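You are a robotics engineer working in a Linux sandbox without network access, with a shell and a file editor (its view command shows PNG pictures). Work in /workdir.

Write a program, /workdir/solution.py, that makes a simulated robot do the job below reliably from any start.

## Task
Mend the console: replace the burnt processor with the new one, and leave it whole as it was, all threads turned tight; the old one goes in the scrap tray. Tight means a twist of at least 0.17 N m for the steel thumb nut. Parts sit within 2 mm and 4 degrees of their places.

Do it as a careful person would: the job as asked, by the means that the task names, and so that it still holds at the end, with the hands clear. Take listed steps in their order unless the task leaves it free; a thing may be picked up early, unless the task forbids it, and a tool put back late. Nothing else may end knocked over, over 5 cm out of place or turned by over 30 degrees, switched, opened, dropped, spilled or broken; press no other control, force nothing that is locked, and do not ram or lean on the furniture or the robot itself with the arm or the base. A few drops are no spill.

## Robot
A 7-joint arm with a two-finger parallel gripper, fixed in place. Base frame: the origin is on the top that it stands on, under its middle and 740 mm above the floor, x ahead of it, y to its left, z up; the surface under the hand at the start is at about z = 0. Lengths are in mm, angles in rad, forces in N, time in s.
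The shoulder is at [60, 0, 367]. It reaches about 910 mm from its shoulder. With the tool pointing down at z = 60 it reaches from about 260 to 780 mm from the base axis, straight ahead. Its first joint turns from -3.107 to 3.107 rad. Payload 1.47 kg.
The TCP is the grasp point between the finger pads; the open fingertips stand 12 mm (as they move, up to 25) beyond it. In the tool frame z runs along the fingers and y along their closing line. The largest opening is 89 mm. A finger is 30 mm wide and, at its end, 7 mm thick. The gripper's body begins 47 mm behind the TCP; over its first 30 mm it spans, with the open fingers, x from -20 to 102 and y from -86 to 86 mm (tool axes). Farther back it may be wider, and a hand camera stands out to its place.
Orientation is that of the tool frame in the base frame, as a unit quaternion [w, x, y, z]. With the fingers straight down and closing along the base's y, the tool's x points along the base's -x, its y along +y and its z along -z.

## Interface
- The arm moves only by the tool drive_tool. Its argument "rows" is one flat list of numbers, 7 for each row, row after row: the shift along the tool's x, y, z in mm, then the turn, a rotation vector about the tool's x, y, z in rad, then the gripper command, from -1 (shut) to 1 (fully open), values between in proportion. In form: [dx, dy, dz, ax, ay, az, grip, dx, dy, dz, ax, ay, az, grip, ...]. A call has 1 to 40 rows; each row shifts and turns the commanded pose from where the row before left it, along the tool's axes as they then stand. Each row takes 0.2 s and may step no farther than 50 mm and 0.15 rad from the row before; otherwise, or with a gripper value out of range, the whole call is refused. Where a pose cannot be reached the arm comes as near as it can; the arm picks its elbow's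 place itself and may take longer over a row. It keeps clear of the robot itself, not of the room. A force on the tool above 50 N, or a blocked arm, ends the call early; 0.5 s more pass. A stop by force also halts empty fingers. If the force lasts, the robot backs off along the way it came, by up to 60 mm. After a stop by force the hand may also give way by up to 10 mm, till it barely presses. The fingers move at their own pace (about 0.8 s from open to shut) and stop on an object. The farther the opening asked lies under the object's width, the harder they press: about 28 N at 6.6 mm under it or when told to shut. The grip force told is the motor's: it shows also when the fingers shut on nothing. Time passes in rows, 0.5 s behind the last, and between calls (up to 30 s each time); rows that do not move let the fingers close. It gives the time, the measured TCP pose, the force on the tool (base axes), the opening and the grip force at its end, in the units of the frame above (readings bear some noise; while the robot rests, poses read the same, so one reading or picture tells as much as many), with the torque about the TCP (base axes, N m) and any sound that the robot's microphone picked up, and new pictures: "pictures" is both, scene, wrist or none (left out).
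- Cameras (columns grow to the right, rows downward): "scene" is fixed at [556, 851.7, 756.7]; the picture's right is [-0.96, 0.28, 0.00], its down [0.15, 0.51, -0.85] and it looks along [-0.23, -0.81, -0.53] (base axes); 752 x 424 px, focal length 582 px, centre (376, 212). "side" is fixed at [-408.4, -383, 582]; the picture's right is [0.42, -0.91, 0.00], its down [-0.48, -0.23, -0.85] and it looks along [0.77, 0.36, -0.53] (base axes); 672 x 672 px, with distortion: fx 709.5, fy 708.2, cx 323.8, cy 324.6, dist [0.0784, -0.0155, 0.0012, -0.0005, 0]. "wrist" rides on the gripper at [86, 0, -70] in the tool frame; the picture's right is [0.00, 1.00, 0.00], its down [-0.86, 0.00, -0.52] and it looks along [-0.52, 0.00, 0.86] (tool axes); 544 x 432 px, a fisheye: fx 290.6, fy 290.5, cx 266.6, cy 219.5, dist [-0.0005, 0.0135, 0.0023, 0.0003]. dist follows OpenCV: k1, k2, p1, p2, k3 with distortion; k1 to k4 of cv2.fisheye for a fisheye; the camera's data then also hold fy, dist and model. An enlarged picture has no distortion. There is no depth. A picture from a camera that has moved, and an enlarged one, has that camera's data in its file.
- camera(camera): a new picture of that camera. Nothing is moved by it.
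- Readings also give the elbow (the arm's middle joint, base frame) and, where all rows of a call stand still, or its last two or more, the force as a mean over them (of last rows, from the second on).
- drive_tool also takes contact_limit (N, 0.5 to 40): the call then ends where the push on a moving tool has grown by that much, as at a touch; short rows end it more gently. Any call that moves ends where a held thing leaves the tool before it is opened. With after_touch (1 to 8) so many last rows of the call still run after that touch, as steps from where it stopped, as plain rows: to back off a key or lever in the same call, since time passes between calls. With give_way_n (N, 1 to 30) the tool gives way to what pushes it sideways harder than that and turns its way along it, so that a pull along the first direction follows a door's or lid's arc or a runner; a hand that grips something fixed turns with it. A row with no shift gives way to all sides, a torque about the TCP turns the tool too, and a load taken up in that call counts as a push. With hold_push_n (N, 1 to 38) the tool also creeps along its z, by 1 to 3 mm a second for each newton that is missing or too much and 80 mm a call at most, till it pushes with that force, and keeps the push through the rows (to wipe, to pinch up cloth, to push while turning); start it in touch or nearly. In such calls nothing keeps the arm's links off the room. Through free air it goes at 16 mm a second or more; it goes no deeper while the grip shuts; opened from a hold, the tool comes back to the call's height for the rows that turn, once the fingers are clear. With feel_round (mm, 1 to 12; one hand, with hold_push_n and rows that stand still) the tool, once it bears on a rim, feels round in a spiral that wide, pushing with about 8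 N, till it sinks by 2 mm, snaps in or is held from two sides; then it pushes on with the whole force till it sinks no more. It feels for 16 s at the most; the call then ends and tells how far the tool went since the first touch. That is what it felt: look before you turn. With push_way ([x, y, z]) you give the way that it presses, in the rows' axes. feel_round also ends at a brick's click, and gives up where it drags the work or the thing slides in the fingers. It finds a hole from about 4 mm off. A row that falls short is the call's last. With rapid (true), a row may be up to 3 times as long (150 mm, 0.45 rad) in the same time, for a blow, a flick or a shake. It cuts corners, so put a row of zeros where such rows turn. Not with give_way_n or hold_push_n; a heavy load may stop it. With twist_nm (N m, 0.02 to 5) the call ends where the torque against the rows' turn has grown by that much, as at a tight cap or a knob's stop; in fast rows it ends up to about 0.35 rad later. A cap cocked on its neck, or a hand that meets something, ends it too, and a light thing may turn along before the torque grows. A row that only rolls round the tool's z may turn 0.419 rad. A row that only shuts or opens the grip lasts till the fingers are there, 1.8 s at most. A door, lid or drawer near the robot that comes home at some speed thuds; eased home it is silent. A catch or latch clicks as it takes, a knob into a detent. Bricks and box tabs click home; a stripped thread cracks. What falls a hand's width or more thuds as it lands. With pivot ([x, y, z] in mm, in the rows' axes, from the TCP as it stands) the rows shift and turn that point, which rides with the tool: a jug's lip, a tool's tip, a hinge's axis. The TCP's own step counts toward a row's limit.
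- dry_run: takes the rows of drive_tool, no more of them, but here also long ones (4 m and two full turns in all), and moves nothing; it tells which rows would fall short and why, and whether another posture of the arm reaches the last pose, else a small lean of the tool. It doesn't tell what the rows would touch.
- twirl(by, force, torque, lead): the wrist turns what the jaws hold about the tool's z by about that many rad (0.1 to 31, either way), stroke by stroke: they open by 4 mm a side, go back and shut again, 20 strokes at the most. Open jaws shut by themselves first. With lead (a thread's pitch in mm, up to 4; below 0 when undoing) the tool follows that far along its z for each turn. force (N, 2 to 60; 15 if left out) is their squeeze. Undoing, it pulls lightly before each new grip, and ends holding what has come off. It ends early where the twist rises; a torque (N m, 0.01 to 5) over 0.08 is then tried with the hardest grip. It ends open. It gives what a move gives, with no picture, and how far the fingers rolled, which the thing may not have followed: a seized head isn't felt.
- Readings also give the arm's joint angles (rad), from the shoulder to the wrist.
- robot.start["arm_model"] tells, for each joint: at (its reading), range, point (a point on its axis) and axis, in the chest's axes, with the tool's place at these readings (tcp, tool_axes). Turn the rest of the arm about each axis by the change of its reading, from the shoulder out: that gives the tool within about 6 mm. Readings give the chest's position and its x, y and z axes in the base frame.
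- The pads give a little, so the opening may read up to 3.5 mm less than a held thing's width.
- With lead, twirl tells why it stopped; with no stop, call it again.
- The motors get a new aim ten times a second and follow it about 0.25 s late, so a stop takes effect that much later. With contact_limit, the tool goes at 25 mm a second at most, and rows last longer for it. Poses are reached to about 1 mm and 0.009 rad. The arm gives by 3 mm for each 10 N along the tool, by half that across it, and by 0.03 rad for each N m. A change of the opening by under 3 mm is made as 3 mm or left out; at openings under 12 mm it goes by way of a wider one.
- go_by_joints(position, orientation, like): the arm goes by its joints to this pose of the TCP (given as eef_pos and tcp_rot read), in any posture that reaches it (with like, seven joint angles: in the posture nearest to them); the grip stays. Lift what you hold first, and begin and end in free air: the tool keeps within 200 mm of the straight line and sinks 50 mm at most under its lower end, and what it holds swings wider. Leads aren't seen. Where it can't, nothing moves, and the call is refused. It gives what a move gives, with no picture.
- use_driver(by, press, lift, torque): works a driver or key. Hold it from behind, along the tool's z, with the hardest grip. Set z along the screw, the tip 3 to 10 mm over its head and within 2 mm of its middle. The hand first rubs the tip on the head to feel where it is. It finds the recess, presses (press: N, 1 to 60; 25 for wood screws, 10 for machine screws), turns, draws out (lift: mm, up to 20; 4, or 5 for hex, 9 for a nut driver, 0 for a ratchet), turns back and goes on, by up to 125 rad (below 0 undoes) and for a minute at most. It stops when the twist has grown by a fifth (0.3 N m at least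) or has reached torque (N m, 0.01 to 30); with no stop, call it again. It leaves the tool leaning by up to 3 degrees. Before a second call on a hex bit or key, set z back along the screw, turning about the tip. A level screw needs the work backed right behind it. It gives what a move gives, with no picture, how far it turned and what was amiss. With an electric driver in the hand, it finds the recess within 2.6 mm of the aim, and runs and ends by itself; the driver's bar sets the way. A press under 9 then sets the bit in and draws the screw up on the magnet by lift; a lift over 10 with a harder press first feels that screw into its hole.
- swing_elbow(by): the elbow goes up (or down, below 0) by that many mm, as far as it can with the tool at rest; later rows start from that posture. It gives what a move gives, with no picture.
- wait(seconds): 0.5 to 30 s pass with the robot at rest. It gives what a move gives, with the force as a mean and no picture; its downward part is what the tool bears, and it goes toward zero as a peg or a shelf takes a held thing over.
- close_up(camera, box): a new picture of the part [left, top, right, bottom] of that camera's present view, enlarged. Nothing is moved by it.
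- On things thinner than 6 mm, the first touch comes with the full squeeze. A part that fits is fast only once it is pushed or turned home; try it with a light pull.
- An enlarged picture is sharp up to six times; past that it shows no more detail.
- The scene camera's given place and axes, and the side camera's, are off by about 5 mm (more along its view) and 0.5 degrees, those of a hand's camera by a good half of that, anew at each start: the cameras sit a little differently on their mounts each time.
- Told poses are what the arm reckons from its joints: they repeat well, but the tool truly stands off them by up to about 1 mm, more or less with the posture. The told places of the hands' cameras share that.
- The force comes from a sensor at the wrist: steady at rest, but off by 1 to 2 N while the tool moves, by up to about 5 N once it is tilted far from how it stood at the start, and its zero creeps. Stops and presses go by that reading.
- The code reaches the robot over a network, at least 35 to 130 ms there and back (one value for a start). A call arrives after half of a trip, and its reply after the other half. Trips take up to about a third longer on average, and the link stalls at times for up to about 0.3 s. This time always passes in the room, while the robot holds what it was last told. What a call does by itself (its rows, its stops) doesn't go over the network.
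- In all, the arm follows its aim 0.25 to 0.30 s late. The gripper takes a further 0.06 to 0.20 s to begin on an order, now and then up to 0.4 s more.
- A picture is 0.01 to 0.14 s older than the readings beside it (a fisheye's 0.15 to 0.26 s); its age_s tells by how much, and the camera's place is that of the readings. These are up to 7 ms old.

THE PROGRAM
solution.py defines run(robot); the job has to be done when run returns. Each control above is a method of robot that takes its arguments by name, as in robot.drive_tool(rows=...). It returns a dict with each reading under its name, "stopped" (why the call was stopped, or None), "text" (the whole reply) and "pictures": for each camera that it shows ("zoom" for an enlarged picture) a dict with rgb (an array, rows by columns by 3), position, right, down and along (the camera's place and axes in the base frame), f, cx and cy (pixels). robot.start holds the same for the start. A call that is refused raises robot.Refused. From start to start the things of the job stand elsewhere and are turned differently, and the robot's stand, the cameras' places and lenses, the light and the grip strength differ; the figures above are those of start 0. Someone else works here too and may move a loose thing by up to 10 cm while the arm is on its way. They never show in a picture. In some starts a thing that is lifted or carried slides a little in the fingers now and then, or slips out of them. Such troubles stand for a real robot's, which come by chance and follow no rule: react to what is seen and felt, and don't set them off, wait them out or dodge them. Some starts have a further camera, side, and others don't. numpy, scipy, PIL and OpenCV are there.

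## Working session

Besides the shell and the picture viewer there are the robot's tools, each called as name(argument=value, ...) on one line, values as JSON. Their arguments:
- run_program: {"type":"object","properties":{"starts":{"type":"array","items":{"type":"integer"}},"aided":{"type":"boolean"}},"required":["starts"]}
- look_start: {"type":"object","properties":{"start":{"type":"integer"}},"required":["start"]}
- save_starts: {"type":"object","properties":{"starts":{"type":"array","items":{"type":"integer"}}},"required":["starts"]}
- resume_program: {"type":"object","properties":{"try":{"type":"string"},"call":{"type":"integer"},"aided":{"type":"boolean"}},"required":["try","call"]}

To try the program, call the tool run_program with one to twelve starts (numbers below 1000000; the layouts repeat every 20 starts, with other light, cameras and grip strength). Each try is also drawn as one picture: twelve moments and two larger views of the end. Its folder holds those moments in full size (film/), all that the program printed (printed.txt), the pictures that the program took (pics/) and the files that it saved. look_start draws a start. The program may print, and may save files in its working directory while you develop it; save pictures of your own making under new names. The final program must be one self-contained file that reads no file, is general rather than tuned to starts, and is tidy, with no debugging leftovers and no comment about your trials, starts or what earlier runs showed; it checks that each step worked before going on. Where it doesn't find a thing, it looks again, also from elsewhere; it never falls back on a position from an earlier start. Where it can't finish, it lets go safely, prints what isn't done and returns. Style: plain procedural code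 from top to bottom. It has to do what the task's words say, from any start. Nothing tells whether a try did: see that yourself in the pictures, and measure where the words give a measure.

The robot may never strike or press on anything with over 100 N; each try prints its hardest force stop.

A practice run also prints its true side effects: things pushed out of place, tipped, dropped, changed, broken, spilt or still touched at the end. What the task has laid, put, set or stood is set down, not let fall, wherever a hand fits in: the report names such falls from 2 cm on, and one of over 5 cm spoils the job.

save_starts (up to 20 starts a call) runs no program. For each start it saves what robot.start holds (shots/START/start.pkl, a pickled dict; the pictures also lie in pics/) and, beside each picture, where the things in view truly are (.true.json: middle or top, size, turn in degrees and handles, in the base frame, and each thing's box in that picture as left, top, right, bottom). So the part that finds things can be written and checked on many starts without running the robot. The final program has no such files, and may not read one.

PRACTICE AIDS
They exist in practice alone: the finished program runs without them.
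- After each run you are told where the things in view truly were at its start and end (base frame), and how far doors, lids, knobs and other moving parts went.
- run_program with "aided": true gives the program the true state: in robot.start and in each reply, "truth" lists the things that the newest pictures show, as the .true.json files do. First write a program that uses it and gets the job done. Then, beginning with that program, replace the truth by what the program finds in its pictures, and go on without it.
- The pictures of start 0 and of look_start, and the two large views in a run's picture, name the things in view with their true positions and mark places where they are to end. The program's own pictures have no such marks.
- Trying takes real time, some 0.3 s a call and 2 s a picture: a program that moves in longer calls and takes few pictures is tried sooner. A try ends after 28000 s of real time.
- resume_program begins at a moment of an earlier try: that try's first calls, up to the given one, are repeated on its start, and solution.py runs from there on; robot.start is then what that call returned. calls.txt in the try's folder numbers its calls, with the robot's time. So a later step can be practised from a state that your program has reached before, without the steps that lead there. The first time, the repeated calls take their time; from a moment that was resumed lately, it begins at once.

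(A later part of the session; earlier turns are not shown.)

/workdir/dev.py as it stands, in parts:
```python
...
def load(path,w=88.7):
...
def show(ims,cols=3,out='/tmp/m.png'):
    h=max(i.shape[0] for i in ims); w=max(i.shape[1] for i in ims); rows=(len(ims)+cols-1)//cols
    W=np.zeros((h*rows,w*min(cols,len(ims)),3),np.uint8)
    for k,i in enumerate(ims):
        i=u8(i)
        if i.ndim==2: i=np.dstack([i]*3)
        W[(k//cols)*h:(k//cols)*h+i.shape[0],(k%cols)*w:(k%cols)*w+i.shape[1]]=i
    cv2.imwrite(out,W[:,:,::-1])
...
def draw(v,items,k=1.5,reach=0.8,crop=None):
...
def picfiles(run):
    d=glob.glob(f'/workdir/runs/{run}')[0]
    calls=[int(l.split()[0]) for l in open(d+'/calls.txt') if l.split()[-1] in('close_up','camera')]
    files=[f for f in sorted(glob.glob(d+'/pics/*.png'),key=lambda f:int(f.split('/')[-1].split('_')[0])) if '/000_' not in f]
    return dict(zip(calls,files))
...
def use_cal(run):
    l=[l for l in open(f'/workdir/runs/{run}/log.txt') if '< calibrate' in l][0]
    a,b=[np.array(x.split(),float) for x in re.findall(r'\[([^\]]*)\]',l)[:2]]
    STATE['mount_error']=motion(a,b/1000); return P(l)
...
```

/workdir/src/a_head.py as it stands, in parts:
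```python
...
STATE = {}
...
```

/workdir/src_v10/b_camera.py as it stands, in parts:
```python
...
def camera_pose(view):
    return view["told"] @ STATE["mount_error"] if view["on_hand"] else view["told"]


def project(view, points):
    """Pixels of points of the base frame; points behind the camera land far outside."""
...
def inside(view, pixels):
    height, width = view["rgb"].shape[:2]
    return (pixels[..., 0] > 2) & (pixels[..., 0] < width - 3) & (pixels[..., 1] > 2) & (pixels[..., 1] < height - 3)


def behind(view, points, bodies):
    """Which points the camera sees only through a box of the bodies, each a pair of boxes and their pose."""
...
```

```bash
cd /workdir && cp final_v10.py solution.py; for s in 224 155 1081 1013 1086 1087 1072 62 63 65 70 77; do echo "== $s"; grep -E "SETUP|STATE|tip_nut|< set_down|< search|force on" runs/042_start$s/log.txt | cut -c1-170 | sed -E 's/T\[[0-9.]+, -?[0-9.]+, 7[0-9]\.0\]y-?[0-9.]+tNone//' | awk 'NR>2' | head -24; done | cut -c1-150 | head -230
```

```text
== 224
 165  297.0 ..! drive_tool {'contact_limit': 3} [527.2, 255.3, 35.3] w23.9 F[-0.4, -0.2, 0.5] j[-0.1 -0.1] stopped in row 9: the force on the tool cha
 169  305.8 < set_down P(527.8,256.1,0.0 y27.9 t0.0) = True 
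 185  334.6 .! drive_tool {'contact_limit': 3} [545.1, 264.2, 29.4] w23.9 F[-0.3, -0.2, 0.7] j[-0.4 -0.2] stopped in row 12: the force on the tool cha
 192  343.5 SETUP T[528.0, 255.0, 12.0]y119.0t90 T[564.0, 106.0, 76.0]y-135.0t0
 265  425.5 .< search first nut = P(527.4,265.8,12.3 y-155.7 t0.1) 
 268  432.2 STATE on its rim P(533.4,258.2,7.2 y-152.6 t0.3) T[528.0, 255.0, 12.0]y119.0t90 T[564.0, 106.0, 76.0]y-135.0t0
 286  468.1 ...! drive_tool {'contact_limit': 3} [515.2, 248.1, 29.4] w23.9 F[0.2, -0.1, 0.6] j[ 0.4 -0.7] stopped in row 9: the force on the tool cha
 290  477.1 .< set_down P(527.8,256.1,0.0 y-151.4 t25.8) = True 
 296  484.4 STATE upright P(511.1,246.1,-0.0 y28.7 t0.0) T[510.0, 246.0, 7.0]y74.0t0 T[564.0, 106.0, 76.0]y-135.0t0
 321  526.5 ..! drive_tool {'contact_limit': 3} [510.2, 246.7, 26.2] w24.9 F[-0.3, 0.4, 0.7] j[-0.4 -0.4] stopped in row 9: the force on the tool chan
 325  534.2 < set_down P(510.8,247.5,0.0 y12.3 t0.0) = True 
 344  566.0 .! drive_tool {'contact_limit': 3} [528.1, 256.6, 29.3] w24.9 F[0.2, 0.2, 0.7] j[-0.4 -0.2] stopped in row 12: the force on the tool chang
 351  575.1 SETUP T[509.0, 249.0, 12.0]y119.0t90 T[564.0, 106.0, 76.0]y-135.0t0
 391  612.0 .< search first nut = P(511.5,251.0,-0.0 y-156.0 t0.0) 
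 394  616.5 STATE on its rim P(511.8,250.7,0.0 y-151.2 t0.0) T[509.0, 249.0, 12.0]y119.0t90 T[564.0, 106.0, 76.0]y-135.0t0
 412  650.7 ...! drive_tool {'contact_limit': 3} [495.8, 240.7, 29.4] w23.9 F[0.0, 0.1, 1.0] j[ 0.5 -0.8] stopped in row 5: the force on the tool chan
 416  659.7 .< set_down P(510.8,247.5,0.0 y-151.0 t25.8) = True 
 424  672.9 STATE upright P(493.0,239.9,-0.0 y28.8 t0.0) T[493.0, 240.0, 7.0]y46.0t0 T[564.0, 106.0, 76.0]y-135.0t0
 444  708.0 ..! drive_tool {'contact_limit': 3} [495.3, 237.6, 26.5] w24.9 F[0.1, -0.3, 0.6] j[ 0. -0.] stopped in row 9: the force on the tool change
 448  715.9 < set_down P(493.9,239.0,0.0 y12.7 t0.0) = True 
 462  741.3 .! drive_tool {'contact_limit': 3} [513.4, 248.9, 29.3] w24.9 F[0.2, -0.3, 0.8] j[-0.4 -0.2] stopped in row 11: the force on the tool chan
 469  750.2 SETUP T[496.0, 243.0, 12.0]y-60.0t90 T[564.0, 106.0, 76.0]y-135.0t0
 529  806.3 .< search first nut = P(505.6,246.9,16.5 y-141.8 t0.0) 
 532  810.2 STATE on its rim P(503.9,247.2,12.3 y-144.5 t0.1) T[496.0, 243.0, 12.0]y-60.0t90 T[564.0, 106.0, 76.0]y-135.0t0
== 155
 179  315.9 ..! drive_tool {'contact_limit': 3} [545.9, 289.9, 25.9] w24.0 F[0.0, -0.1, 0.4] j[0.1 0.1] stopped in row 10: the force on the tool chang
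 183  323.7 < set_down P(545.6,291.0,0.0 y30.4 t0.0) = True 
 195  347.4 .! drive_tool {'contact_limit': 3} [564.0, 300.3, 29.6] w24.0 F[-0.4, -0.5, 0.6] j[-0.1 -0. ] stopped in row 12: the force on the tool cha
 202  356.4 SETUP T[547.0, 291.0, 12.0]y120.0t90 T[564.0, 106.0, 76.0]y-135.0t0
 222  376.2 STATE on its rim P(553.0,294.3,9.1 y-146.3 t0.2) T[547.0, 291.0, 12.0]y120.0t90 T[564.0, 106.0, 76.0]y-135.0t0
 247  419.4 ...! drive_tool {'contact_limit': 3} [537.7, 277.5, 29.5] w24.0 F[0.0, 0.0, 0.3] j[ 0.1 -0.1] stopped in row 6: the force on the tool chan
 251  428.2 .< set_down P(549.9,286.7,0.0 y-149.8 t25.8) = True 
 260  438.0 STATE upright P(532.2,275.2,-0.0 y30.3 t0.0) T[532.0, 275.0, 7.0]y74.0t0 T[564.0, 106.0, 76.0]y-135.0t0
 310  517.3 ..! drive_tool {'contact_limit': 3} [486.2, 216.7, 30.5] w24.4 F[-0.2, 0.0, 0.6] j[-0.1 -0.1] stopped in row 8: the force on the tool chan
 314  525.8 < set_down P(490.0,219.2,0.0 y-153.0 t0.0) = True 
 328  551.2 .! drive_tool {'contact_limit': 3} [504.5, 227.3, 29.5] w24.0 F[0.1, 0.1, 0.6] j[-0.2 -0.1] stopped in row 12: the force on the tool chang
 335  560.2 SETUP T[490.0, 220.0, 7.0]y-168.0t180 T[564.0, 106.0, 76.0]y-135.0t0
 345  572.0 STATE upturned P(490.0,220.4,-0.0 y44.6 t0.0) T[490.0, 220.0, 7.0]y-168.0t180 T[564.0, 106.0, 76.0]y-135.0t0
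 365  607.5 ...! drive_tool {'contact_limit': 3} [491.2, 217.8, 25.4] w24.4 F[0.2, 0.2, 1.0] j[-0.1 -0.2] stopped in row 10: the force on the tool cha
 369  615.3 .< set_down P(490.0,219.2,0.0 y27.1 t0.0) = True 
 372  618.3 .> tip_nut P(491.0,218.1,0.0 y27.0 t0.0)
 388  646.9 ...! drive_tool {'contact_limit': 3} [508.7, 226.3, 29.5] w24.4 F[0.4, 0.1, 0.7] j[-0.5 -0.3] stopped in row 11: the force on the tool cha
 394  661.3 ...! drive_tool {'contact_limit': 3} [509.0, 226.3, 29.4] w24.0 F[0.5, 0.0, 0.5] j[-0.5 -0.3] stopped in row 10: the force on the tool cha
 396  663.8 .< tip_nut P(491.0,218.1,0.0 y27.0 t0.0) = None 
 399  666.8 STATE upright P(492.5,218.6,-0.0 y27.0 t0.0) T[492.0, 218.0, 7.0]y92.0t0 T[564.0, 106.0, 76.0]y-135.0t0
== 1081
 173  296.6 ..! drive_tool {'contact_limit': 3} [597.0, -192.6, 26.8] w23.9 F[-0.4, -0.3, -0.1] j[-0.2 -0.2] stopped in row 9: the force on the tool c
 177  304.1 < set_down P(596.3,-193.1,0.0 y-20.5 t0.0) = True 
 196  333.6 .! drive_tool {'contact_limit': 3} [615.0, -198.1, 29.4] w23.9 F[-1.1, -0.4, -0.3] j[-0.5 -0.2] stopped in row 11: the force on the tool c
 203  342.1 SETUP T[600.0, -191.0, 12.0]y66.0t90 T[474.0, -324.0, 76.0]y-180.0t0
 233  372.5 .< search first nut = P(601.2,-192.9,0.0 y156.5 t0.0) 
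 236  377.1 STATE on its rim P(601.3,-192.8,0.0 y156.0 t0.0) T[600.0, -191.0, 12.0]y66.0t90 T[474.0, -324.0, 76.0]y-180.0t0
 261  418.0 ...! drive_tool {'contact_limit': 3} [577.7, -188.0, 29.6] w23.9 F[-0.5, -0.2, 0.0] j[ 0.4 -1. ] stopped in row 8: the force on the tool c
 265  426.2 .< set_down P(590.3,-193.0,0.0 y159.8 t25.8) = True 
 273  438.7 STATE upright P(571.6,-186.4,-0.0 y-20.0 t0.0) T[572.0, -186.0, 7.0]y25.0t0 T[474.0, -324.0, 76.0]y-180.0t0
 293  471.3 ..! drive_tool {'contact_limit': 3} [573.5, -187.6, 25.6] w24.4 F[-1.3, -0.2, -0.4] j[0. 0.] stopped in row 9: the force on the tool chang
 297  478.6 < set_down P(572.3,-187.0,0.0 y-39.8 t0.0) = True 
 313  505.8 .! drive_tool {'contact_limit': 3} [592.2, -194.5, 29.0] w24.8 F[-1.1, -0.5, -0.5] j[-0.3 -0.2] stopped in row 12: the force on the tool c
 320  514.3 SETUP T[574.0, -188.0, 12.0]y69.0t90 T[474.0, -324.0, 76.0]y-180.0t0
 326  521.6 STATE on its rim P(575.3,-189.4,0.0 y158.7 t0.0) T[574.0, -188.0, 12.0]y69.0t90 T[474.0, -324.0, 76.0]y-180.0t0
 351  561.8 ...! drive_tool {'contact_limit': 3} [566.0, -187.4, 31.1] w23.9 F[-1.1, -0.8, -0.3] j[ 0.2 -0.5] stopped in row 8: the force on the tool 
 355  569.5 .< set_down P(578.3,-193.0,0.0 y159.6 t25.8) = True 
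 361  576.2 STATE upright P(563.2,-183.9,-0.0 y-20.4 t0.0) T[564.0, -183.0, 7.0]y4.0t0 T[474.0, -324.0, 76.0]y-180.0t0
 381  610.4 ..! drive_tool {'contact_limit': 3} [564.9, -179.9, 25.5] w24.8 F[-1.6, -0.5, -0.5] j[-0.3 -0.3] stopped in row 10: the force on the tool 
 385  617.6 < set_down P(566.3,-180.9,0.0 y-39.7 t0.0) = True 
 401  645.2 .! drive_tool {'contact_limit': 3} [584.9, -187.8, 29.2] w24.8 F[-2.0, -0.3, -0.6] j[-0.4 -0.2] stopped in row 11: the force on the tool c
 408  654.2 SETUP T[567.0, -182.0, 12.0]y69.0t90 T[474.0, -324.0, 76.0]y-180.0t0
 432  676.8 STATE on its rim P(568.3,-183.2,0.0 y158.7 t0.0) T[567.0, -182.0, 12.0]y69.0t90 T[474.0, -324.0, 76.0]y-180.0t0
 452  711.1 ...! drive_tool {'contact_limit': 3} [553.0, -174.4, 29.4] w23.9 F[-1.8, -0.8, -0.6] j[ 0.4 -0.7] stopped in row 8: the force on the tool 
 456  719.5 .< set_down P(566.3,-180.9,0.0 y160.4 t25.8) = True 
== 1013
 175  316.8 ..! drive_tool {'contact_limit': 3} [468.2, 106.6, 26.4] w24.0 F[0.2, 0.2, 0.2] j[0.  0.8] stopped in row 10: the force on the tool change
 179  324.7 < set_down P(469.8,106.7,0.0 y-26.5 t0.0) = True 
 198  360.3 .! drive_tool {'contact_limit': 3} [486.7, 97.7, 29.2] w24.0 F[0.0, -0.2, 0.6] j[ 0.9 -2.2] stopped in row 11: the force on the tool chang
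 205  370.0 SETUP T[471.0, 105.0, 12.0]y64.0t90 T[281.0, -106.0, 76.0]y-135.0t0
 214  385.5 STATE on its rim P(477.1,108.6,12.6 y154.9 t0.1) T[471.0, 105.0, 12.0]y64.0t90 T[281.0, -106.0, 76.0]y-135.0t0
 251  436.0 STATE on its rim P(486.1,134.3,0.0 y156.1 t0.0) T[484.0, 135.0, 12.0]y-114.0t90 T[281.0, -106.0, 76.0]y-135.0t0
 276  479.1 ...! drive_tool {'contact_limit': 3} [455.6, 120.1, 29.6] w24.8 F[-0.6, 0.7, 0.8] j[-0.4  2.7] stopped in row 8: the force on the tool cha
 279  483.3 .< set_down P(469.8,115.2,0.0 y155.3 t25.8) = False 
 284  495.5 ....! drive_tool {'contact_limit': 3} [486.7, 56.2, 31.2] w24.8 F[-0.1, 0.3, 0.5] j[-0.1  0.8] stopped in row 7: the force on the tool cha
 288  504.1 ..< set_down P(491.0,51.6,0.0 y135.0 t0.0) = True 
 291  506.6 STATE on its rim P(487.5,54.2,0.0 y137.8 t0.0) T[487.0, 57.0, 12.0]y-135.0t90 T[281.0, -106.0, 76.0]y-135.0t0
 311  545.9 ...! drive_tool {'contact_limit': 3} [431.5, 61.7, 29.7] w24.8 F[-0.7, 0.8, 0.7] j[-0.5  2.6] stopped in row 8: the force on the tool chan
 315  554.9 .< set_down P(440.1,51.6,0.0 y124.5 t25.8) = True 
 326  576.6 STATE upright P(429.0,67.9,-0.0 y-55.3 t0.0) T[429.0, 68.0, 7.0]y-168.0t0 T[281.0, -106.0, 76.0]y-135.0t0
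 351  619.4 ..! drive_tool {'contact_limit': 3} [478.7, 88.1, 25.6] w24.8 F[-0.3, 0.1, 0.7] j[0.1 0.8] stopped in row 9: the force on the tool changed
 355  627.1 < set_down P(478.3,89.8,0.0 y-128.2 t0.0) = True 
 374  663.1 .! drive_tool {'contact_limit': 3} [495.5, 79.1, 29.3] w24.8 F[-0.1, 0.0, 0.8] j[ 0.9 -2.2] stopped in row 11: the force on the tool chang
 381  673.1 SETUP T[478.0, 86.0, 12.0]y62.0t90 T[281.0, -106.0, 76.0]y-135.0t0
 401  703.4 STATE on its rim P(484.6,81.8,13.2 y154.1 t0.2) T[478.0, 86.0, 12.0]y62.0t90 T[281.0, -106.0, 76.0]y-135.0t0
 412  721.2 .! drive_tool {} [486.7, 84.4, 48.3] w0.0 F[-0.7, 0.2, 5.9] j[-0.1  0.5] stopped in row 1: the force on the tool passed its limit at 50 N 
 417  729.3 STATE on its rim P(487.4,88.7,7.9 y155.2 t0.5) T[483.0, 92.0, 12.0]y64.0t90 T[281.0, -106.0, 76.0]y-135.0t0
 441  771.6 ...! drive_tool {'contact_limit': 3} [471.9, 96.9, 29.5] w24.0 F[-0.7, 0.5, 1.3] j[-0.4  2.7] stopped in row 8: the force on the tool chan
 445  780.4 .< set_down P(486.8,89.8,0.0 y151.8 t25.8) = True 
 456  800.1 STATE upright P(467.5,98.0,-0.0 y-28.2 t0.0) T[468.0, 98.0, 7.0]y77.0t0 T[281.0, -106.0, 76.0]y-135.0t0
== 1086
 171  301.5 ..! drive_tool {'contact_limit': 3} [544.7, 297.5, 26.3] w23.9 F[-0.3, 0.2, 0.9] j[-0.2 -0.2] stopped in row 9: the force on the tool chan
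 175  309.2 < set_down P(543.2,296.9,0.0 y30.9 t0.0) = True 
 187  332.2 .! drive_tool {'contact_limit': 3} [562.2, 308.3, 28.7] w23.9 F[-0.5, -0.2, 0.9] j[-0.4 -0.2] stopped in row 11: the force on the tool cha
 194  341.4 SETUP T[546.0, 299.0, 17.0]y117.0t86 T[635.0, 176.0, 76.0]y-135.0t0
 200  348.4 STATE upturned P(567.9,310.3,0.0 y-0.0 t0.0) T[546.0, 299.0, 17.0]y117.0t86 T[635.0, 176.0, 76.0]y-135.0t0
 218  380.9 ...! drive_tool {'contact_limit': 3} [548.2, 292.0, 26.5] w24.8 F[-0.6, 0.8, 0.9] j[-0.4 -0.4] stopped in row 10: the force on the tool ch
 222  388.6 .< set_down P(547.5,292.7,0.0 y-14.6 t0.0) = True 
 225  391.2 .> tip_nut P(547.4,292.6,0.0 y31.0 t0.0)
 241  420.1 ...! drive_tool {'contact_limit': 3} [563.3, 302.8, 28.7] w24.8 F[-0.1, 0.3, 1.0] j[-0.5 -0.2] stopped in row 12: the force on the tool ch
 247  434.4 ...! drive_tool {'contact_limit': 3} [564.9, 302.5, 28.7] w23.9 F[-0.6, 0.4, 0.9] j[-0.4 -0.2] stopped in row 11: the force on the tool ch
 249  436.9 .< tip_nut P(547.4,292.6,0.0 y31.0 t0.0) = None 
 252  439.9 STATE upright P(548.3,293.5,-0.0 y31.0 t0.0) T[548.0, 293.0, 7.0]y76.0t0 T[635.0, 176.0, 76.0]y-135.0t0
 272  475.0 ..! drive_tool {'contact_limit': 3} [548.4, 292.1, 26.3] w24.8 F[-0.1, 0.4, 1.0] j[-0.4 -0.4] stopped in row 9: the force on the tool chan
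 276  482.7 < set_down P(547.5,292.7,0.0 y16.8 t0.0) = True 
 290  508.8 .! drive_tool {'contact_limit': 3} [563.2, 301.8, 28.5] w24.8 F[-0.3, 0.3, 0.9] j[-0.3 -0.1] stopped in row 13: the force on the tool chan
 297  517.8 SETUP T[547.0, 291.0, 12.0]y121.0t90 T[635.0, 176.0, 76.0]y-135.0t0
 333  550.6 .< search first nut = P(551.3,288.6,0.0 y-141.2 t0.0) 
 336  554.6 STATE on its rim P(549.4,291.1,0.0 y-144.5 t0.0) T[547.0, 291.0, 12.0]y121.0t90 T[635.0, 176.0, 76.0]y-135.0t0
 360  595.6 ...! drive_tool {'contact_limit': 3} [533.9, 285.4, 30.4] w24.5 F[-0.1, 0.1, 0.8] j[ 0.2 -0.5] stopped in row 8: the force on the tool cha
 364  604.3 .< set_down P(547.5,292.7,0.0 y-148.8 t25.8) = True 
 373  614.4 STATE upright P(530.8,279.7,-0.0 y31.0 t0.0) T[530.0, 279.0, 7.0]y61.0t0 T[635.0, 176.0, 76.0]y-135.0t0
 397  653.3 ..! drive_tool {'contact_limit': 3} [533.5, 277.9, 26.4] w23.9 F[-0.6, 0.4, 0.6] j[-0.3 -0.3] stopped in row 8: the force on the tool chan
 401  661.0 < set_down P(534.8,279.9,0.0 y16.1 t0.0) = True 
 417  688.7 .! drive_tool {'contact_limit': 3} [551.1, 287.7, 28.9] w23.9 F[-0.6, 0.6, 1.0] j[-0.6 -0.2] stopped in row 11: the force on the tool chan
== 1087
 166  287.0 ..! drive_tool {'contact_limit': 3} [187.9, 538.9, 26.4] w24.1 F[0.7, -0.4, 0.6] j[0.1 0.1] stopped in row 9: the force on the tool change
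 170  294.7 < set_down P(186.9,539.2,0.0 y76.2 t0.0) = True 
 189  325.2 .! drive_tool {'contact_limit': 3} [192.1, 558.7, 29.6] w24.1 F[0.2, -0.9, 1.2] j[0.1 0. ] stopped in row 11: the force on the tool change
 196  334.0 SETUP T[189.0, 541.0, 12.0]y166.0t90 T[324.0, 374.0, 76.0]y-90.0t0
 251  396.7 .< search first nut = P(189.2,543.7,0.0 y-103.6 t0.0) 
 254  405.2 STATE on its rim P(190.5,543.7,0.0 y-103.7 t0.0) T[189.0, 541.0, 12.0]y166.0t90 T[324.0, 374.0, 76.0]y-90.0t0
 274  442.7 ...! drive_tool {'contact_limit': 3} [184.8, 526.5, 29.7] w24.4 F[0.4, -0.4, 0.5] j[-0.1  0.2] stopped in row 10: the force on the tool ch
 278  451.1 .< set_down P(186.9,539.2,0.0 y-103.4 t25.8) = True 
 284  457.9 STATE upright P(181.7,521.2,-0.0 y76.8 t0.0) T[181.0, 521.0, 7.0]y125.0t0 T[324.0, 374.0, 76.0]y-90.0t0
 306  494.1 ..! drive_tool {'contact_limit': 3} [181.2, 539.5, 26.1] w24.4 F[0.7, -0.1, 0.8] j[0.1 0.1] stopped in row 10: the force on the tool chang
 310  501.6 < set_down P(180.9,539.2,0.0 y64.3 t0.0) = True 
 329  532.2 .! drive_tool {'contact_limit': 3} [186.9, 559.6, 29.6] w24.4 F[0.3, -0.3, 0.8] j[0. 0.] stopped in row 12: the force on the tool changed 
 336  541.2 SETUP T[180.0, 541.0, 12.0]y168.0t90 T[324.0, 374.0, 76.0]y-90.0t0
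 346  551.5 STATE on its rim P(181.3,543.2,0.0 y-102.0 t0.0) T[180.0, 541.0, 12.0]y168.0t90 T[324.0, 374.0, 76.0]y-90.0t0
 364  585.3 ...! drive_tool {'contact_limit': 3} [178.6, 530.5, 30.7] w24.4 F[0.6, -0.6, 1.0] j[-0.   0.1] stopped in row 8: the force on the tool cha
 368  593.5 .< set_down P(180.9,545.2,0.0 y-102.6 t25.8) = True 
 377  603.3 STATE upright P(180.3,524.8,-0.0 y77.5 t0.0) T[180.0, 524.0, 7.0]y124.0t0 T[324.0, 374.0, 76.0]y-90.0t0
 395  635.4 ..! drive_tool {'contact_limit': 3} [175.5, 540.0, 25.8] w24.4 F[0.3, -0.3, 0.9] j[0.1 0.1] stopped in row 10: the force on the tool chang
 399  642.9 < set_down P(174.9,539.3,0.0 y65.8 t0.0) = True 
 417  672.2 .! drive_tool {'contact_limit': 3} [180.2, 558.9, 29.8] w24.9 F[0.5, -0.5, 0.9] j[-0. -0.] stopped in row 12: the force on the tool change
 424  681.2 SETUP T[173.0, 541.0, 12.0]y169.0t90 T[324.0, 374.0, 76.0]y-90.0t0
 436  694.0 STATE on its rim P(176.0,550.2,13.4 y-98.1 t0.2) T[173.0, 541.0, 12.0]y169.0t90 T[324.0, 374.0, 76.0]y-90.0t0
 450  717.0 STATE on its rim P(166.4,545.1,0.0 y-97.8 t0.0) T[166.0, 543.0, 12.0]y173.0t90 T[324.0, 374.0, 76.0]y-90.0t0
 470  753.0 ...! drive_tool {'contact_limit': 3} [167.2, 530.7, 29.8] w24.9 F[0.7, -0.1, 0.8] j[-0. -0.] stopped in row 8: the force on the tool chang
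== 1072
 164  283.8 ..! drive_tool {'contact_limit': 3} [564.9, -197.1, 25.7] w24.0 F[0.1, -0.1, 0.5] j[0.2 0.2] stopped in row 9: the force on the tool chang
 168  291.5 < set_down P(565.4,-197.9,0.0 y-22.1 t0.0) = True 
 184  318.9 .! drive_tool {'contact_limit': 3} [584.2, -205.1, 28.7] w24.0 F[-0.6, -0.9, 0.7] j[-0.2 -0.1] stopped in row 12: the force on the tool ch
 191  328.2 SETUP T[567.0, -199.0, 12.0]y69.0t90 T[474.0, -324.0, 76.0]y-180.0t0
 211  348.6 STATE on its rim P(567.9,-200.0,-0.0 y160.2 t0.0) T[567.0, -199.0, 12.0]y69.0t90 T[474.0, -324.0, 76.0]y-180.0t0
 229  382.6 ...! drive_tool {'contact_limit': 3} [550.3, -192.2, 29.5] w24.0 F[0.5, 0.7, 0.4] j[ 0.1 -0.2] stopped in row 6: the force on the tool cha
 233  391.7 .< set_down P(565.4,-197.9,0.0 y158.7 t25.8) = True 
 242  401.7 STATE upright P(542.2,-186.9,-0.0 y-21.4 t0.0) T[543.0, -187.0, 7.0]y25.0t0 T[474.0, -324.0, 76.0]y-180.0t0
 267  441.8 ..! drive_tool {'contact_limit': 3} [541.0, -184.9, 26.1] w24.3 F[-0.1, -0.2, 0.7] j[-0.1 -0.1] stopped in row 9: the force on the tool ch
 271  449.5 < set_down P(541.3,-186.0,0.0 y-43.0 t0.0) = True 
 290  480.5 .! drive_tool {'contact_limit': 3} [561.7, -193.8, 28.9] w24.3 F[-0.3, -0.9, 1.0] j[-0.5 -0.3] stopped in row 12: the force on the tool ch
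 297  489.4 SETUP T[545.0, -188.0, 12.0]y69.0t90 T[474.0, -324.0, 76.0]y-180.0t0
 317  509.3 STATE on its rim P(546.2,-189.1,0.0 y159.2 t0.0) T[545.0, -188.0, 12.0]y69.0t90 T[474.0, -324.0, 76.0]y-180.0t0
 337  545.9 ...! drive_tool {'contact_limit': 3} [533.1, -187.1, 29.5] w24.0 F[0.5, 0.4, 0.8] j[ 0.6 -1.1] stopped in row 9: the force on the tool cha
 341  554.5 .< set_down P(547.3,-192.0,0.0 y158.5 t25.8) = True 
 352  571.2 STATE upright P(526.3,-183.3,0.0 y-21.5 t0.0) T[527.0, -183.0, 7.0]y-8.0t0 T[474.0, -324.0, 76.0]y-180.0t0
 377  610.4 ..! drive_tool {'contact_limit': 3} [524.5, -180.4, 26.5] w24.3 F[0.0, -0.3, 0.5] j[-0. -0.] stopped in row 10: the force on the tool chan
 381  617.9 < set_down P(523.3,-180.1,0.0 y-43.1 t0.0) = True 
 399  647.5 .! drive_tool {'contact_limit': 3} [542.7, -187.3, 28.8] w24.3 F[-0.1, -0.8, 0.7] j[-0.5 -0.3] stopped in row 11: the force on the tool ch
 406  656.2 SETUP T[526.0, -182.0, 12.0]y-111.0t90 T[474.0, -324.0, 76.0]y-180.0t0
 452  701.2 .< search first nut = P(536.2,-182.3,18.9 y157.2 t0.2) 
 455  705.8 STATE on its rim P(534.4,-186.7,14.7 y159.0 t0.2) T[526.0, -182.0, 12.0]y-111.0t90 T[474.0, -324.0, 76.0]y-180.0t0
 475  742.0 ...! drive_tool {'contact_limit': 3} [515.0, -175.7, 29.3] w24.3 F[1.0, 0.7, 0.3] j[ 0.6 -0.9] stopped in row 8: the force on the tool cha
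 478  745.7 .< set_down P(529.3,-180.1,0.0 y159.0 t25.8) = False 
== 62
 179  305.7 ..! drive_tool {'contact_limit': 3} [183.6, 554.2, 26.5] w24.3 F[0.3, 0.2, 0.7] j[0.3 0.3] stopped in row 9: the force on the tool changed
 183  313.3 < set_down P(185.6,555.0,0.0 y76.4 t0.0) = True 
 202  344.6 .! drive_tool {'contact_limit': 3} [188.3, 575.1, 29.1] w24.3 F[0.6, 0.2, 0.7] j[0.3 0.1] stopped in row 11: the force on the tool changed
 209  353.5 SETUP T[189.0, 557.0, 12.0]y167.0t90 T[324.0, 374.0, 76.0]y-90.0t0
 237  384.7 STATE on its rim P(190.1,558.4,0.0 y-102.6 t0.0) T[189.0, 557.0, 12.0]y167.0t90 T[324.0, 374.0, 76.0]y-90.0t0
 257  421.4 ...! drive_tool {'contact_limit': 3} [182.3, 537.9, 30.1] w24.3 F[0.1, -0.6, 0.9] j[-0.2  0.5] stopped in row 5: the force on the tool cha
 260  425.1 .< set_down P(185.6,555.0,0.0 y-102.9 t25.8) = False 
 265  437.7 ....! drive_tool {'contact_limit': 3} [176.2, 488.9, 31.3] w24.3 F[0.2, -0.2, 0.0] j[-0.   1.3] stopped in row 4: the force on the tool ch
 268  441.4 ..< set_down P(186.0,489.0,0.0 y-179.6 t0.0) = False 
 273  453.7 ....! drive_tool {'contact_limit': 3} [300.9, 259.2, 31.1] w24.3 F[-0.1, -0.4, 0.7] j[-0.1  2. ] stopped in row 6: the force on the tool c
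 276  457.4 ..< set_down P(301.5,255.8,0.0 y90.4 t0.0) = False 
 281  467.9 ....! drive_tool {'contact_limit': 3} [299.1, 199.9, 30.9] w24.3 F[-0.1, -0.9, 0.7] j[-0.   1.9] stopped in row 7: the force on the tool c
 285  476.5 ..< set_down P(301.9,195.8,0.0 y90.4 t0.0) = True 
 288  483.7 STATE on its rim P(304.9,199.4,-0.0 y91.4 t0.0) T[304.0, 202.0, 12.0]y0.0t90 T[324.0, 374.0, 76.0]y-90.0t0
 315  535.7 ...! drive_tool {'contact_limit': 3} [115.1, 556.6, 30.3] w24.0 F[0.2, -0.3, 0.4] j[0.1 0. ] stopped in row 8: the force on the tool chang
 319  544.4 .< set_down P(113.7,542.6,0.0 y84.7 t25.8) = True 
 328  554.1 STATE upright P(117.3,564.9,-0.0 y84.4 t0.0) T[117.0, 566.0, 7.0]y-40.0t0 T[324.0, 374.0, 76.0]y-90.0t0
 348  588.6 ..! drive_tool {'contact_limit': 3} [117.5, 566.3, 26.5] w24.3 F[0.3, -0.6, 0.3] j[0.1 0.1] stopped in row 10: the force on the tool chang
 352  596.3 < set_down P(119.5,566.6,0.0 y78.0 t0.0) = True 
 371  626.8 .! drive_tool {'contact_limit': 3} [120.5, 586.2, 29.1] w24.0 F[0.1, -0.5, 0.0] j[0. 0.] stopped in row 11: the force on the tool changed 
 378  635.5 SETUP T[118.0, 569.0, 12.0]y-7.0t90 T[324.0, 374.0, 76.0]y-90.0t0
 388  645.6 STATE on its rim P(118.8,570.8,0.0 y-96.0 t0.0) T[118.0, 569.0, 12.0]y-7.0t90 T[324.0, 374.0, 76.0]y-90.0t0
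 408  681.5 ...! drive_tool {'contact_limit': 3} [116.9, 546.5, 30.0] w24.0 F[-0.2, -0.6, 0.5] j[-0.   0.1] stopped in row 7: the force on the tool ch
 412  689.9 .< set_down P(119.5,560.6,0.0 y-95.7 t25.8) = True 
== 63
 170  317.3 ..! drive_tool {'contact_limit': 3} [506.5, 54.7, 26.9] w24.6 F[-0.8, 0.1, 0.4] j[0.  0.7] stopped in row 10: the force on the tool change
 174  325.0 < set_down P(504.4,55.0,0.0 y-33.6 t0.0) = True 
 188  355.4 .! drive_tool {'contact_limit': 3} [523.3, 44.3, 28.6] w24.6 F[-0.2, -0.4, -0.4] j[ 1.  -2.3] stopped in row 12: the force on the tool cha
 195  364.8 SETUP T[508.0, 54.0, 12.0]y58.0t90 T[317.0, -141.0, 76.0]y-135.0t0
 209  387.6 STATE on its rim P(512.9,48.6,12.2 y155.5 t0.1) T[508.0, 54.0, 12.0]y58.0t90 T[317.0, -141.0, 76.0]y-135.0t0
 225  414.6 STATE on its rim P(512.5,61.3,0.0 y155.6 t0.0) T[511.0, 62.0, 12.0]y66.0t90 T[317.0, -141.0, 76.0]y-135.0t0
 243  451.1 ...! drive_tool {'contact_limit': 3} [501.6, 71.0, 30.7] w24.6 F[-0.2, -0.5, -0.1] j[-0.8  1.9] stopped in row 7: the force on the tool ch
 246  455.1 .< set_down P(512.9,63.5,0.0 y147.9 t25.8) = False 
 251  467.0 ....! drive_tool {'contact_limit': 3} [538.1, 5.7, 31.5] w24.6 F[0.1, -0.3, 0.0] j[-0.1  0.6] stopped in row 7: the force on the tool chan
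 255  475.7 ..< set_down P(538.3,4.1,0.0 y135.0 t0.0) = True 
 258  478.2 STATE on its rim P(541.3,10.2,0.0 y134.2 t0.0) T[540.0, 12.0, 12.0]y-136.0t90 T[317.0, -141.0, 76.0]y-135.0t0
 283  522.0 ...! drive_tool {'contact_limit': 3} [459.1, 43.4, 30.2] w24.2 F[-0.5, -0.2, -0.1] j[-0.7  2.3] stopped in row 6: the force on the tool ch
 287  530.8 .< set_down P(466.2,33.8,0.0 y121.5 t25.8) = True 
 293  540.8 STATE upright P(456.6,50.0,-0.0 y-58.3 t0.0) T[457.0, 50.0, 7.0]y-74.0t0 T[317.0, -141.0, 76.0]y-135.0t0
 315  581.7 ..! drive_tool {'contact_limit': 3} [500.5, 66.8, 26.2] w25.0 F[0.2, -0.5, -0.6] j[-0.2  0.5] stopped in row 9: the force on the tool chan
 319  589.7 < set_down P(500.2,67.7,0.0 y-134.8 t0.0) = True 
 333  620.4 .! drive_tool {'contact_limit': 3} [520.2, 56.1, 28.3] w25.0 F[-0.2, -0.9, -0.6] j[ 1.  -2.3] stopped in row 12: the force on the tool cha
 340  629.3 SETUP T[501.0, 66.0, 12.0]y-120.0t90 T[317.0, -141.0, 76.0]y-135.0t0
 354  652.0 STATE on its rim P(502.1,64.9,0.0 y150.7 t0.0) T[501.0, 66.0, 12.0]y-120.0t90 T[317.0, -141.0, 76.0]y-135.0t0
 378  694.2 ...! drive_tool {'contact_limit': 3} [494.0, 69.9, 30.6] w25.0 F[-0.2, -0.5, 0.0] j[-0.8  1.7] stopped in row 8: the force on the tool cha
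 381  698.1 .< set_down P(504.4,63.5,0.0 y148.3 t25.8) = False 
 386  709.9 ....! drive_tool {'contact_limit': 3} [534.5, 7.9, 31.3] w25.0 F[-0.3, -0.3, -0.3] j[-0.2  0.6] stopped in row 8: the force on the tool ch
 390  718.6 ..< set_down P(534.0,8.3,0.0 y135.0 t0.0) = True 
 393  721.2 STATE on its rim P(530.9,7.1,0.0 y135.0 t0.0) T[530.0, 9.0, 12.0]y-135.0t90 T[317.0, -141.0, 76.0]y-135.0t0
== 65
 180  324.2 ..! drive_tool {'contact_limit': 3} [248.1, -496.4, 26.0] w24.3 F[-0.2, 0.2, 0.9] j[-0.5 -0.5] stopped in row 10: the force on the tool ch
 184  331.9 < set_down P(247.9,-498.4,0.0 y-69.8 t0.0) = True 
 203  363.3 .! drive_tool {'contact_limit': 3} [255.0, -518.2, 34.6] w0.0 F[-1.2, -1.6, 2.4] j[-1.3 -0.5] stopped in row 9: the force on the tool chan
 210  372.1 SETUP T[248.0, -496.0, 7.0]y-16.0t0 T[281.0, -177.0, 76.0]y-135.0t0
 222  389.3 STATE upright P(247.5,-496.4,0.0 y45.1 t0.0) T[248.0, -496.0, 7.0]y-16.0t0 T[281.0, -177.0, 76.0]y-135.0t0
 242  425.3 ..! drive_tool {'contact_limit': 3} [248.6, -499.4, 27.0] w24.9 F[-0.2, -0.1, 0.2] j[-0.2 -0.2] stopped in row 9: the force on the tool ch
 246  432.9 < set_down P(247.9,-498.4,0.0 y-9.5 t0.0) = True 
 265  465.1 .! drive_tool {'contact_limit': 3} [256.6, -519.9, 34.7] w0.0 F[-1.2, -1.4, 2.3] j[-1.3 -0.5] stopped in row 9: the force on the tool chan
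```

```bash
cd /workdir; grep -n "passed its limit" runs/042_start65/log.txt | cut -c1-200; n=$(grep -n "passed its limit" runs/042_start65/log.txt | head -1 | cut -d: -f1); sed -n "$((n-12)),$((n+3))p" runs/042_start65/log.txt | cut -c1-190; grep -E "SETUP|STATE" runs/042_start65/log.txt | cut -c1-120
```

```text
269: 419  712.8 .! drive_tool {} [531.2, -279.1, 196.2] w36.5 F[-0.2, -0.2, 0.4] j[0.2 0.4] hardest press of base, trunk or arm so far: 54 N | stopped in row 14: the force on the tool passed its limit
 410  693.5 ....   side upright
 410  693.5 ...< sight first nut P(542.1,-286.1,3.0 y-49.1 t0.0) = None q[0.3, 0.52, 0.23, 0.18]
 412  695.6 ....   side upright
 412  695.6 ...< sight first nut P(-8.3,11.7,3.0 y-142.9 t0.0) = None q[0.0, 0.0, 0.0, 0.0]
 414  697.4 ....   side upright
 414  697.4 ...< sight first nut P(528.0,-297.4,3.0 y-49.1 t0.0) = None q[0.35, 0.43, 0.32, 0.2]
 416  700.1 ....   side on its rim
 416  700.1 ...< sight first nut P(529.4,-279.0,18.0 y-49.1 t0.0) = P(526.9,-278.7,20.3 y-50.4 t0.0) q[0.26, 0.65, 0.44, 0.26]
 416  700.1 ..< spot_in first nut = P(526.9,-278.7,20.3 y-50.4 t0.0) 
 416  700.1 .< search first nut = P(526.9,-278.7,20.3 y-50.4 t0.0) 
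 417  705.7 .! drive_tool {} [273.6, -289.5, 380.2] w36.5 F[-0.3, -0.2, 0.1] j[-2.3 -0.5] hardest press of base, trunk or arm so far: 54 N
 418  709.3 .! go_by_joints {} [273.0, -290.0, 380.1] w36.5 F[-0.2, -0.4, 0.3] j[-0.  0.] hardest press of base, trunk or arm so far: 54 N
 419  712.8 .! drive_tool {} [531.2, -279.1, 196.2] w36.5 F[-0.2, -0.2, 0.4] j[0.2 0.4] hardest press of base, trunk or arm so far: 54 N | stopped in row 14: the force on the tool passed its
 421  713.9 ..   side upright
 421  713.9 .< sight first nut P(526.9,-278.7,20.3 y-50.4 t0.0) = None q[0.08, 0.27, 0.12, 0.13]
 423  716.3 .< find_fallen first nut [526.9, -278.7, 20.3] = None q[0.33, 0.46, 0.47, 0.43] T[249.0, -500.0, 12.0]y-162.0t90 T[281.0, -177.0, 76.0]y-135.0t0
 210  372.1 SETUP T[248.0, -496.0, 7.0]y-16.0t0 T[281.0, -177.0, 76.0]y-135.0t0
 222  389.3 STATE upright P(247.5,-496.4,0.0 y45.1 t0.0) T[248.0, -496.0, 7.0]y-16.0t0 T[281.0, -177.0, 76.0]y-135.0t0
 272  474.4 SETUP T[247.0, -499.0, 7.0]y-71.0t0 T[281.0, -177.0, 76.0]y-135.0t0
 284  490.7 STATE upright P(246.4,-499.7,-0.0 y45.1 t0.0) T[247.0, -499.0, 7.0]y-71.0t0 T[281.0, -177.0, 76.0]y-135.0t0
 335  580.4 SETUP T[249.0, -500.0, 12.0]y-162.0t90 T[281.0, -177.0, 76.0]y-135.0t0
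```

View /workdir/runs/042_start65/film.png

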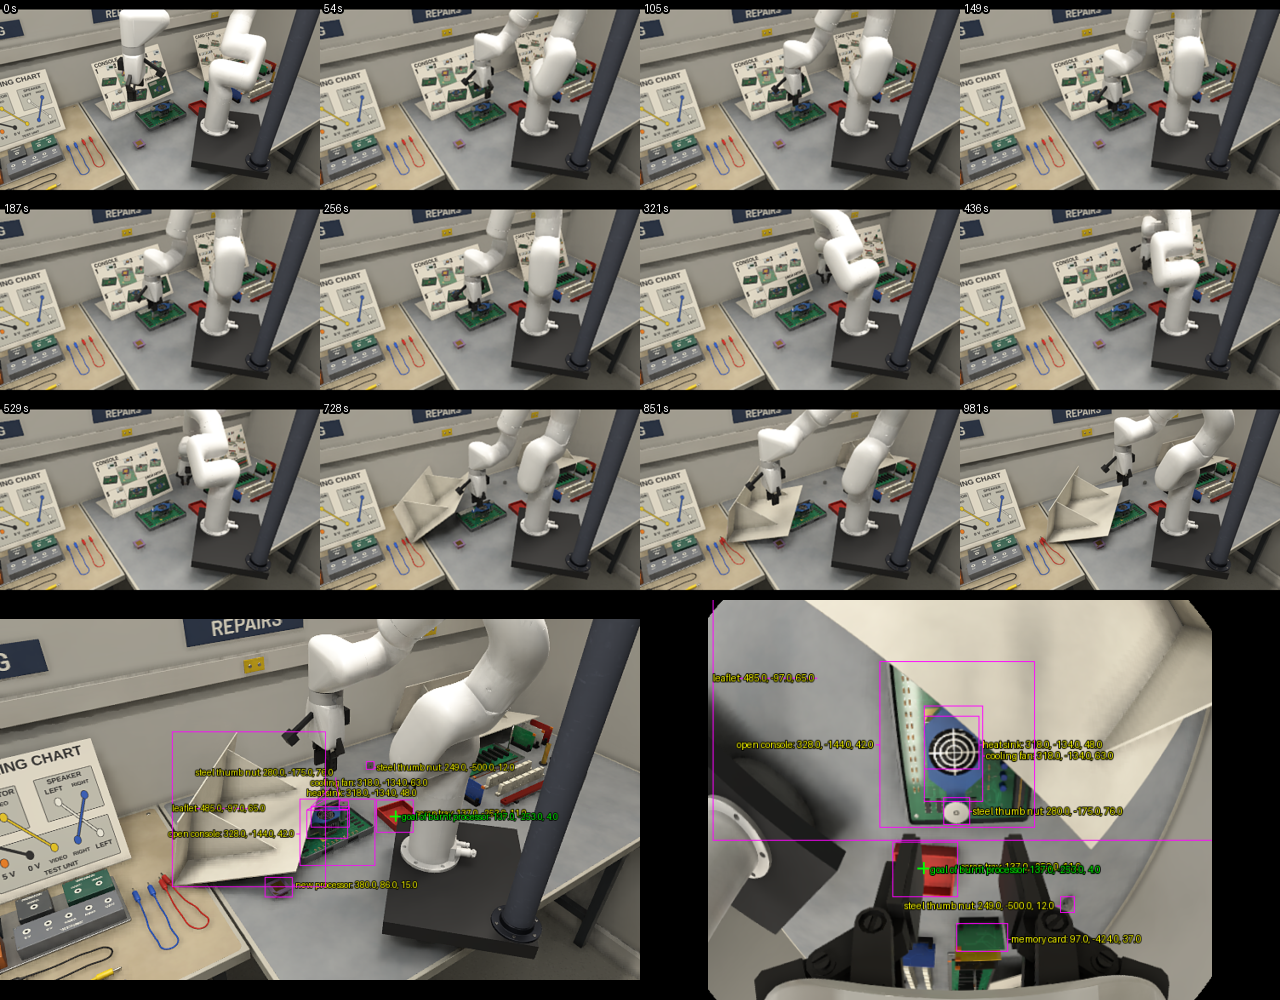

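```bash
cd /workdir && cat > rimset.py <<'EOF'
exec(open('/workdir/dev.py').read())
out=[]
for d in sorted(glob.glob('/workdir/runs/042_start*')):
    run=d.split('/')[-1]; m=picfiles(run); L=open(d+'/log.txt').read().split('\n'); use_cal(run); err=STATE['mount_error'].copy()
    cur=None; spans=[]; held=None
    for l in L:
        if not l[:4].strip().isdigit(): continue
        n=int(l[:4])
        if 'SETUP' in l or 'STATE' in l:
            if cur: spans.append((*cur,n)); cur=None
            t=[x for x in re.findall(r'T\[([-\d.]+), ([-\d.]+), ([-\d.]+)\]y([-\d.]+)t(\d+)',l) if float(x[2])<60]
            if t and t[0][4]=='90': cur=(np.array(t[0][:4],float),n)
        if '< reach_for' in l and cur: spans.append((*cur,n)); cur=None
    for t,a,b in spans:
        for c,f in m.items():
            if a<c<=b:
                wide=[g for k,g in m.items() if k<=c and 'wrist' in g]
                out.append(dict(run=run,call=c,file=f,wide=wide[-1],truth=t,err=err))
pickle.dump(out,open('rimset.pkl','wb')); print(len(out),sum('zoom' in o['file'] for o in out))
EOF
python3 rimset.py
cat > rimlib.py <<'EOF'
exec(open('/workdir/dev.py').read())
SET=pickle.load(open('/workdir/rimset.pkl','rb'))
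def get(o):
    STATE['mount_error']=o['err']; load(o['wide']); return load(o['file'],38)
def shown(v,o):
    P=o['truth'][:3]+np.array([(x,y,0) for x in(-14,14) for y in(-14,14)])
    return inside(v,project(v,P)).all() and not behind(v,P,v['hand']).any()
def crop(v,o,items=(),size=200):
    p=project(v,o['truth'][None,:3])[0]; r=np.linalg.norm(project(v,o['truth'][None,:3]+camera_pose(v)[:3,0]*20)[0]-p)
    k=size/(2*r); im=draw(v,items,k=k); im=cv2.copyMakeBorder(im,size,size,size,size,cv2.BORDER_CONSTANT)
    c=(p*k).astype(int)+size; return im[c[1]-size//2:c[1]+size//2,c[0]-size//2:c[0]+size//2]
EOF
cat > t_r1.py <<'EOF'
exec(open('/workdir/rimlib.py').read())
pos=[]
for o in SET:
    if 'scene' in o['file']: continue
    v=get(o); o['pos']=bool(shown(v,o))
    if o['pos'] and 'zoom' in o['file']: pos.append(crop(v,o,size=160))
pickle.dump([o for o in SET if 'pos' in o],open('rimset.pkl','wb'))
print(len(pos), sum(o.get('pos',0) and 'wrist' in o['file'] for o in SET)); show(pos[::max(1,len(pos)//40)][:40],8)
EOF
python3 t_r1.py
```

```text
368 330
115 38
```

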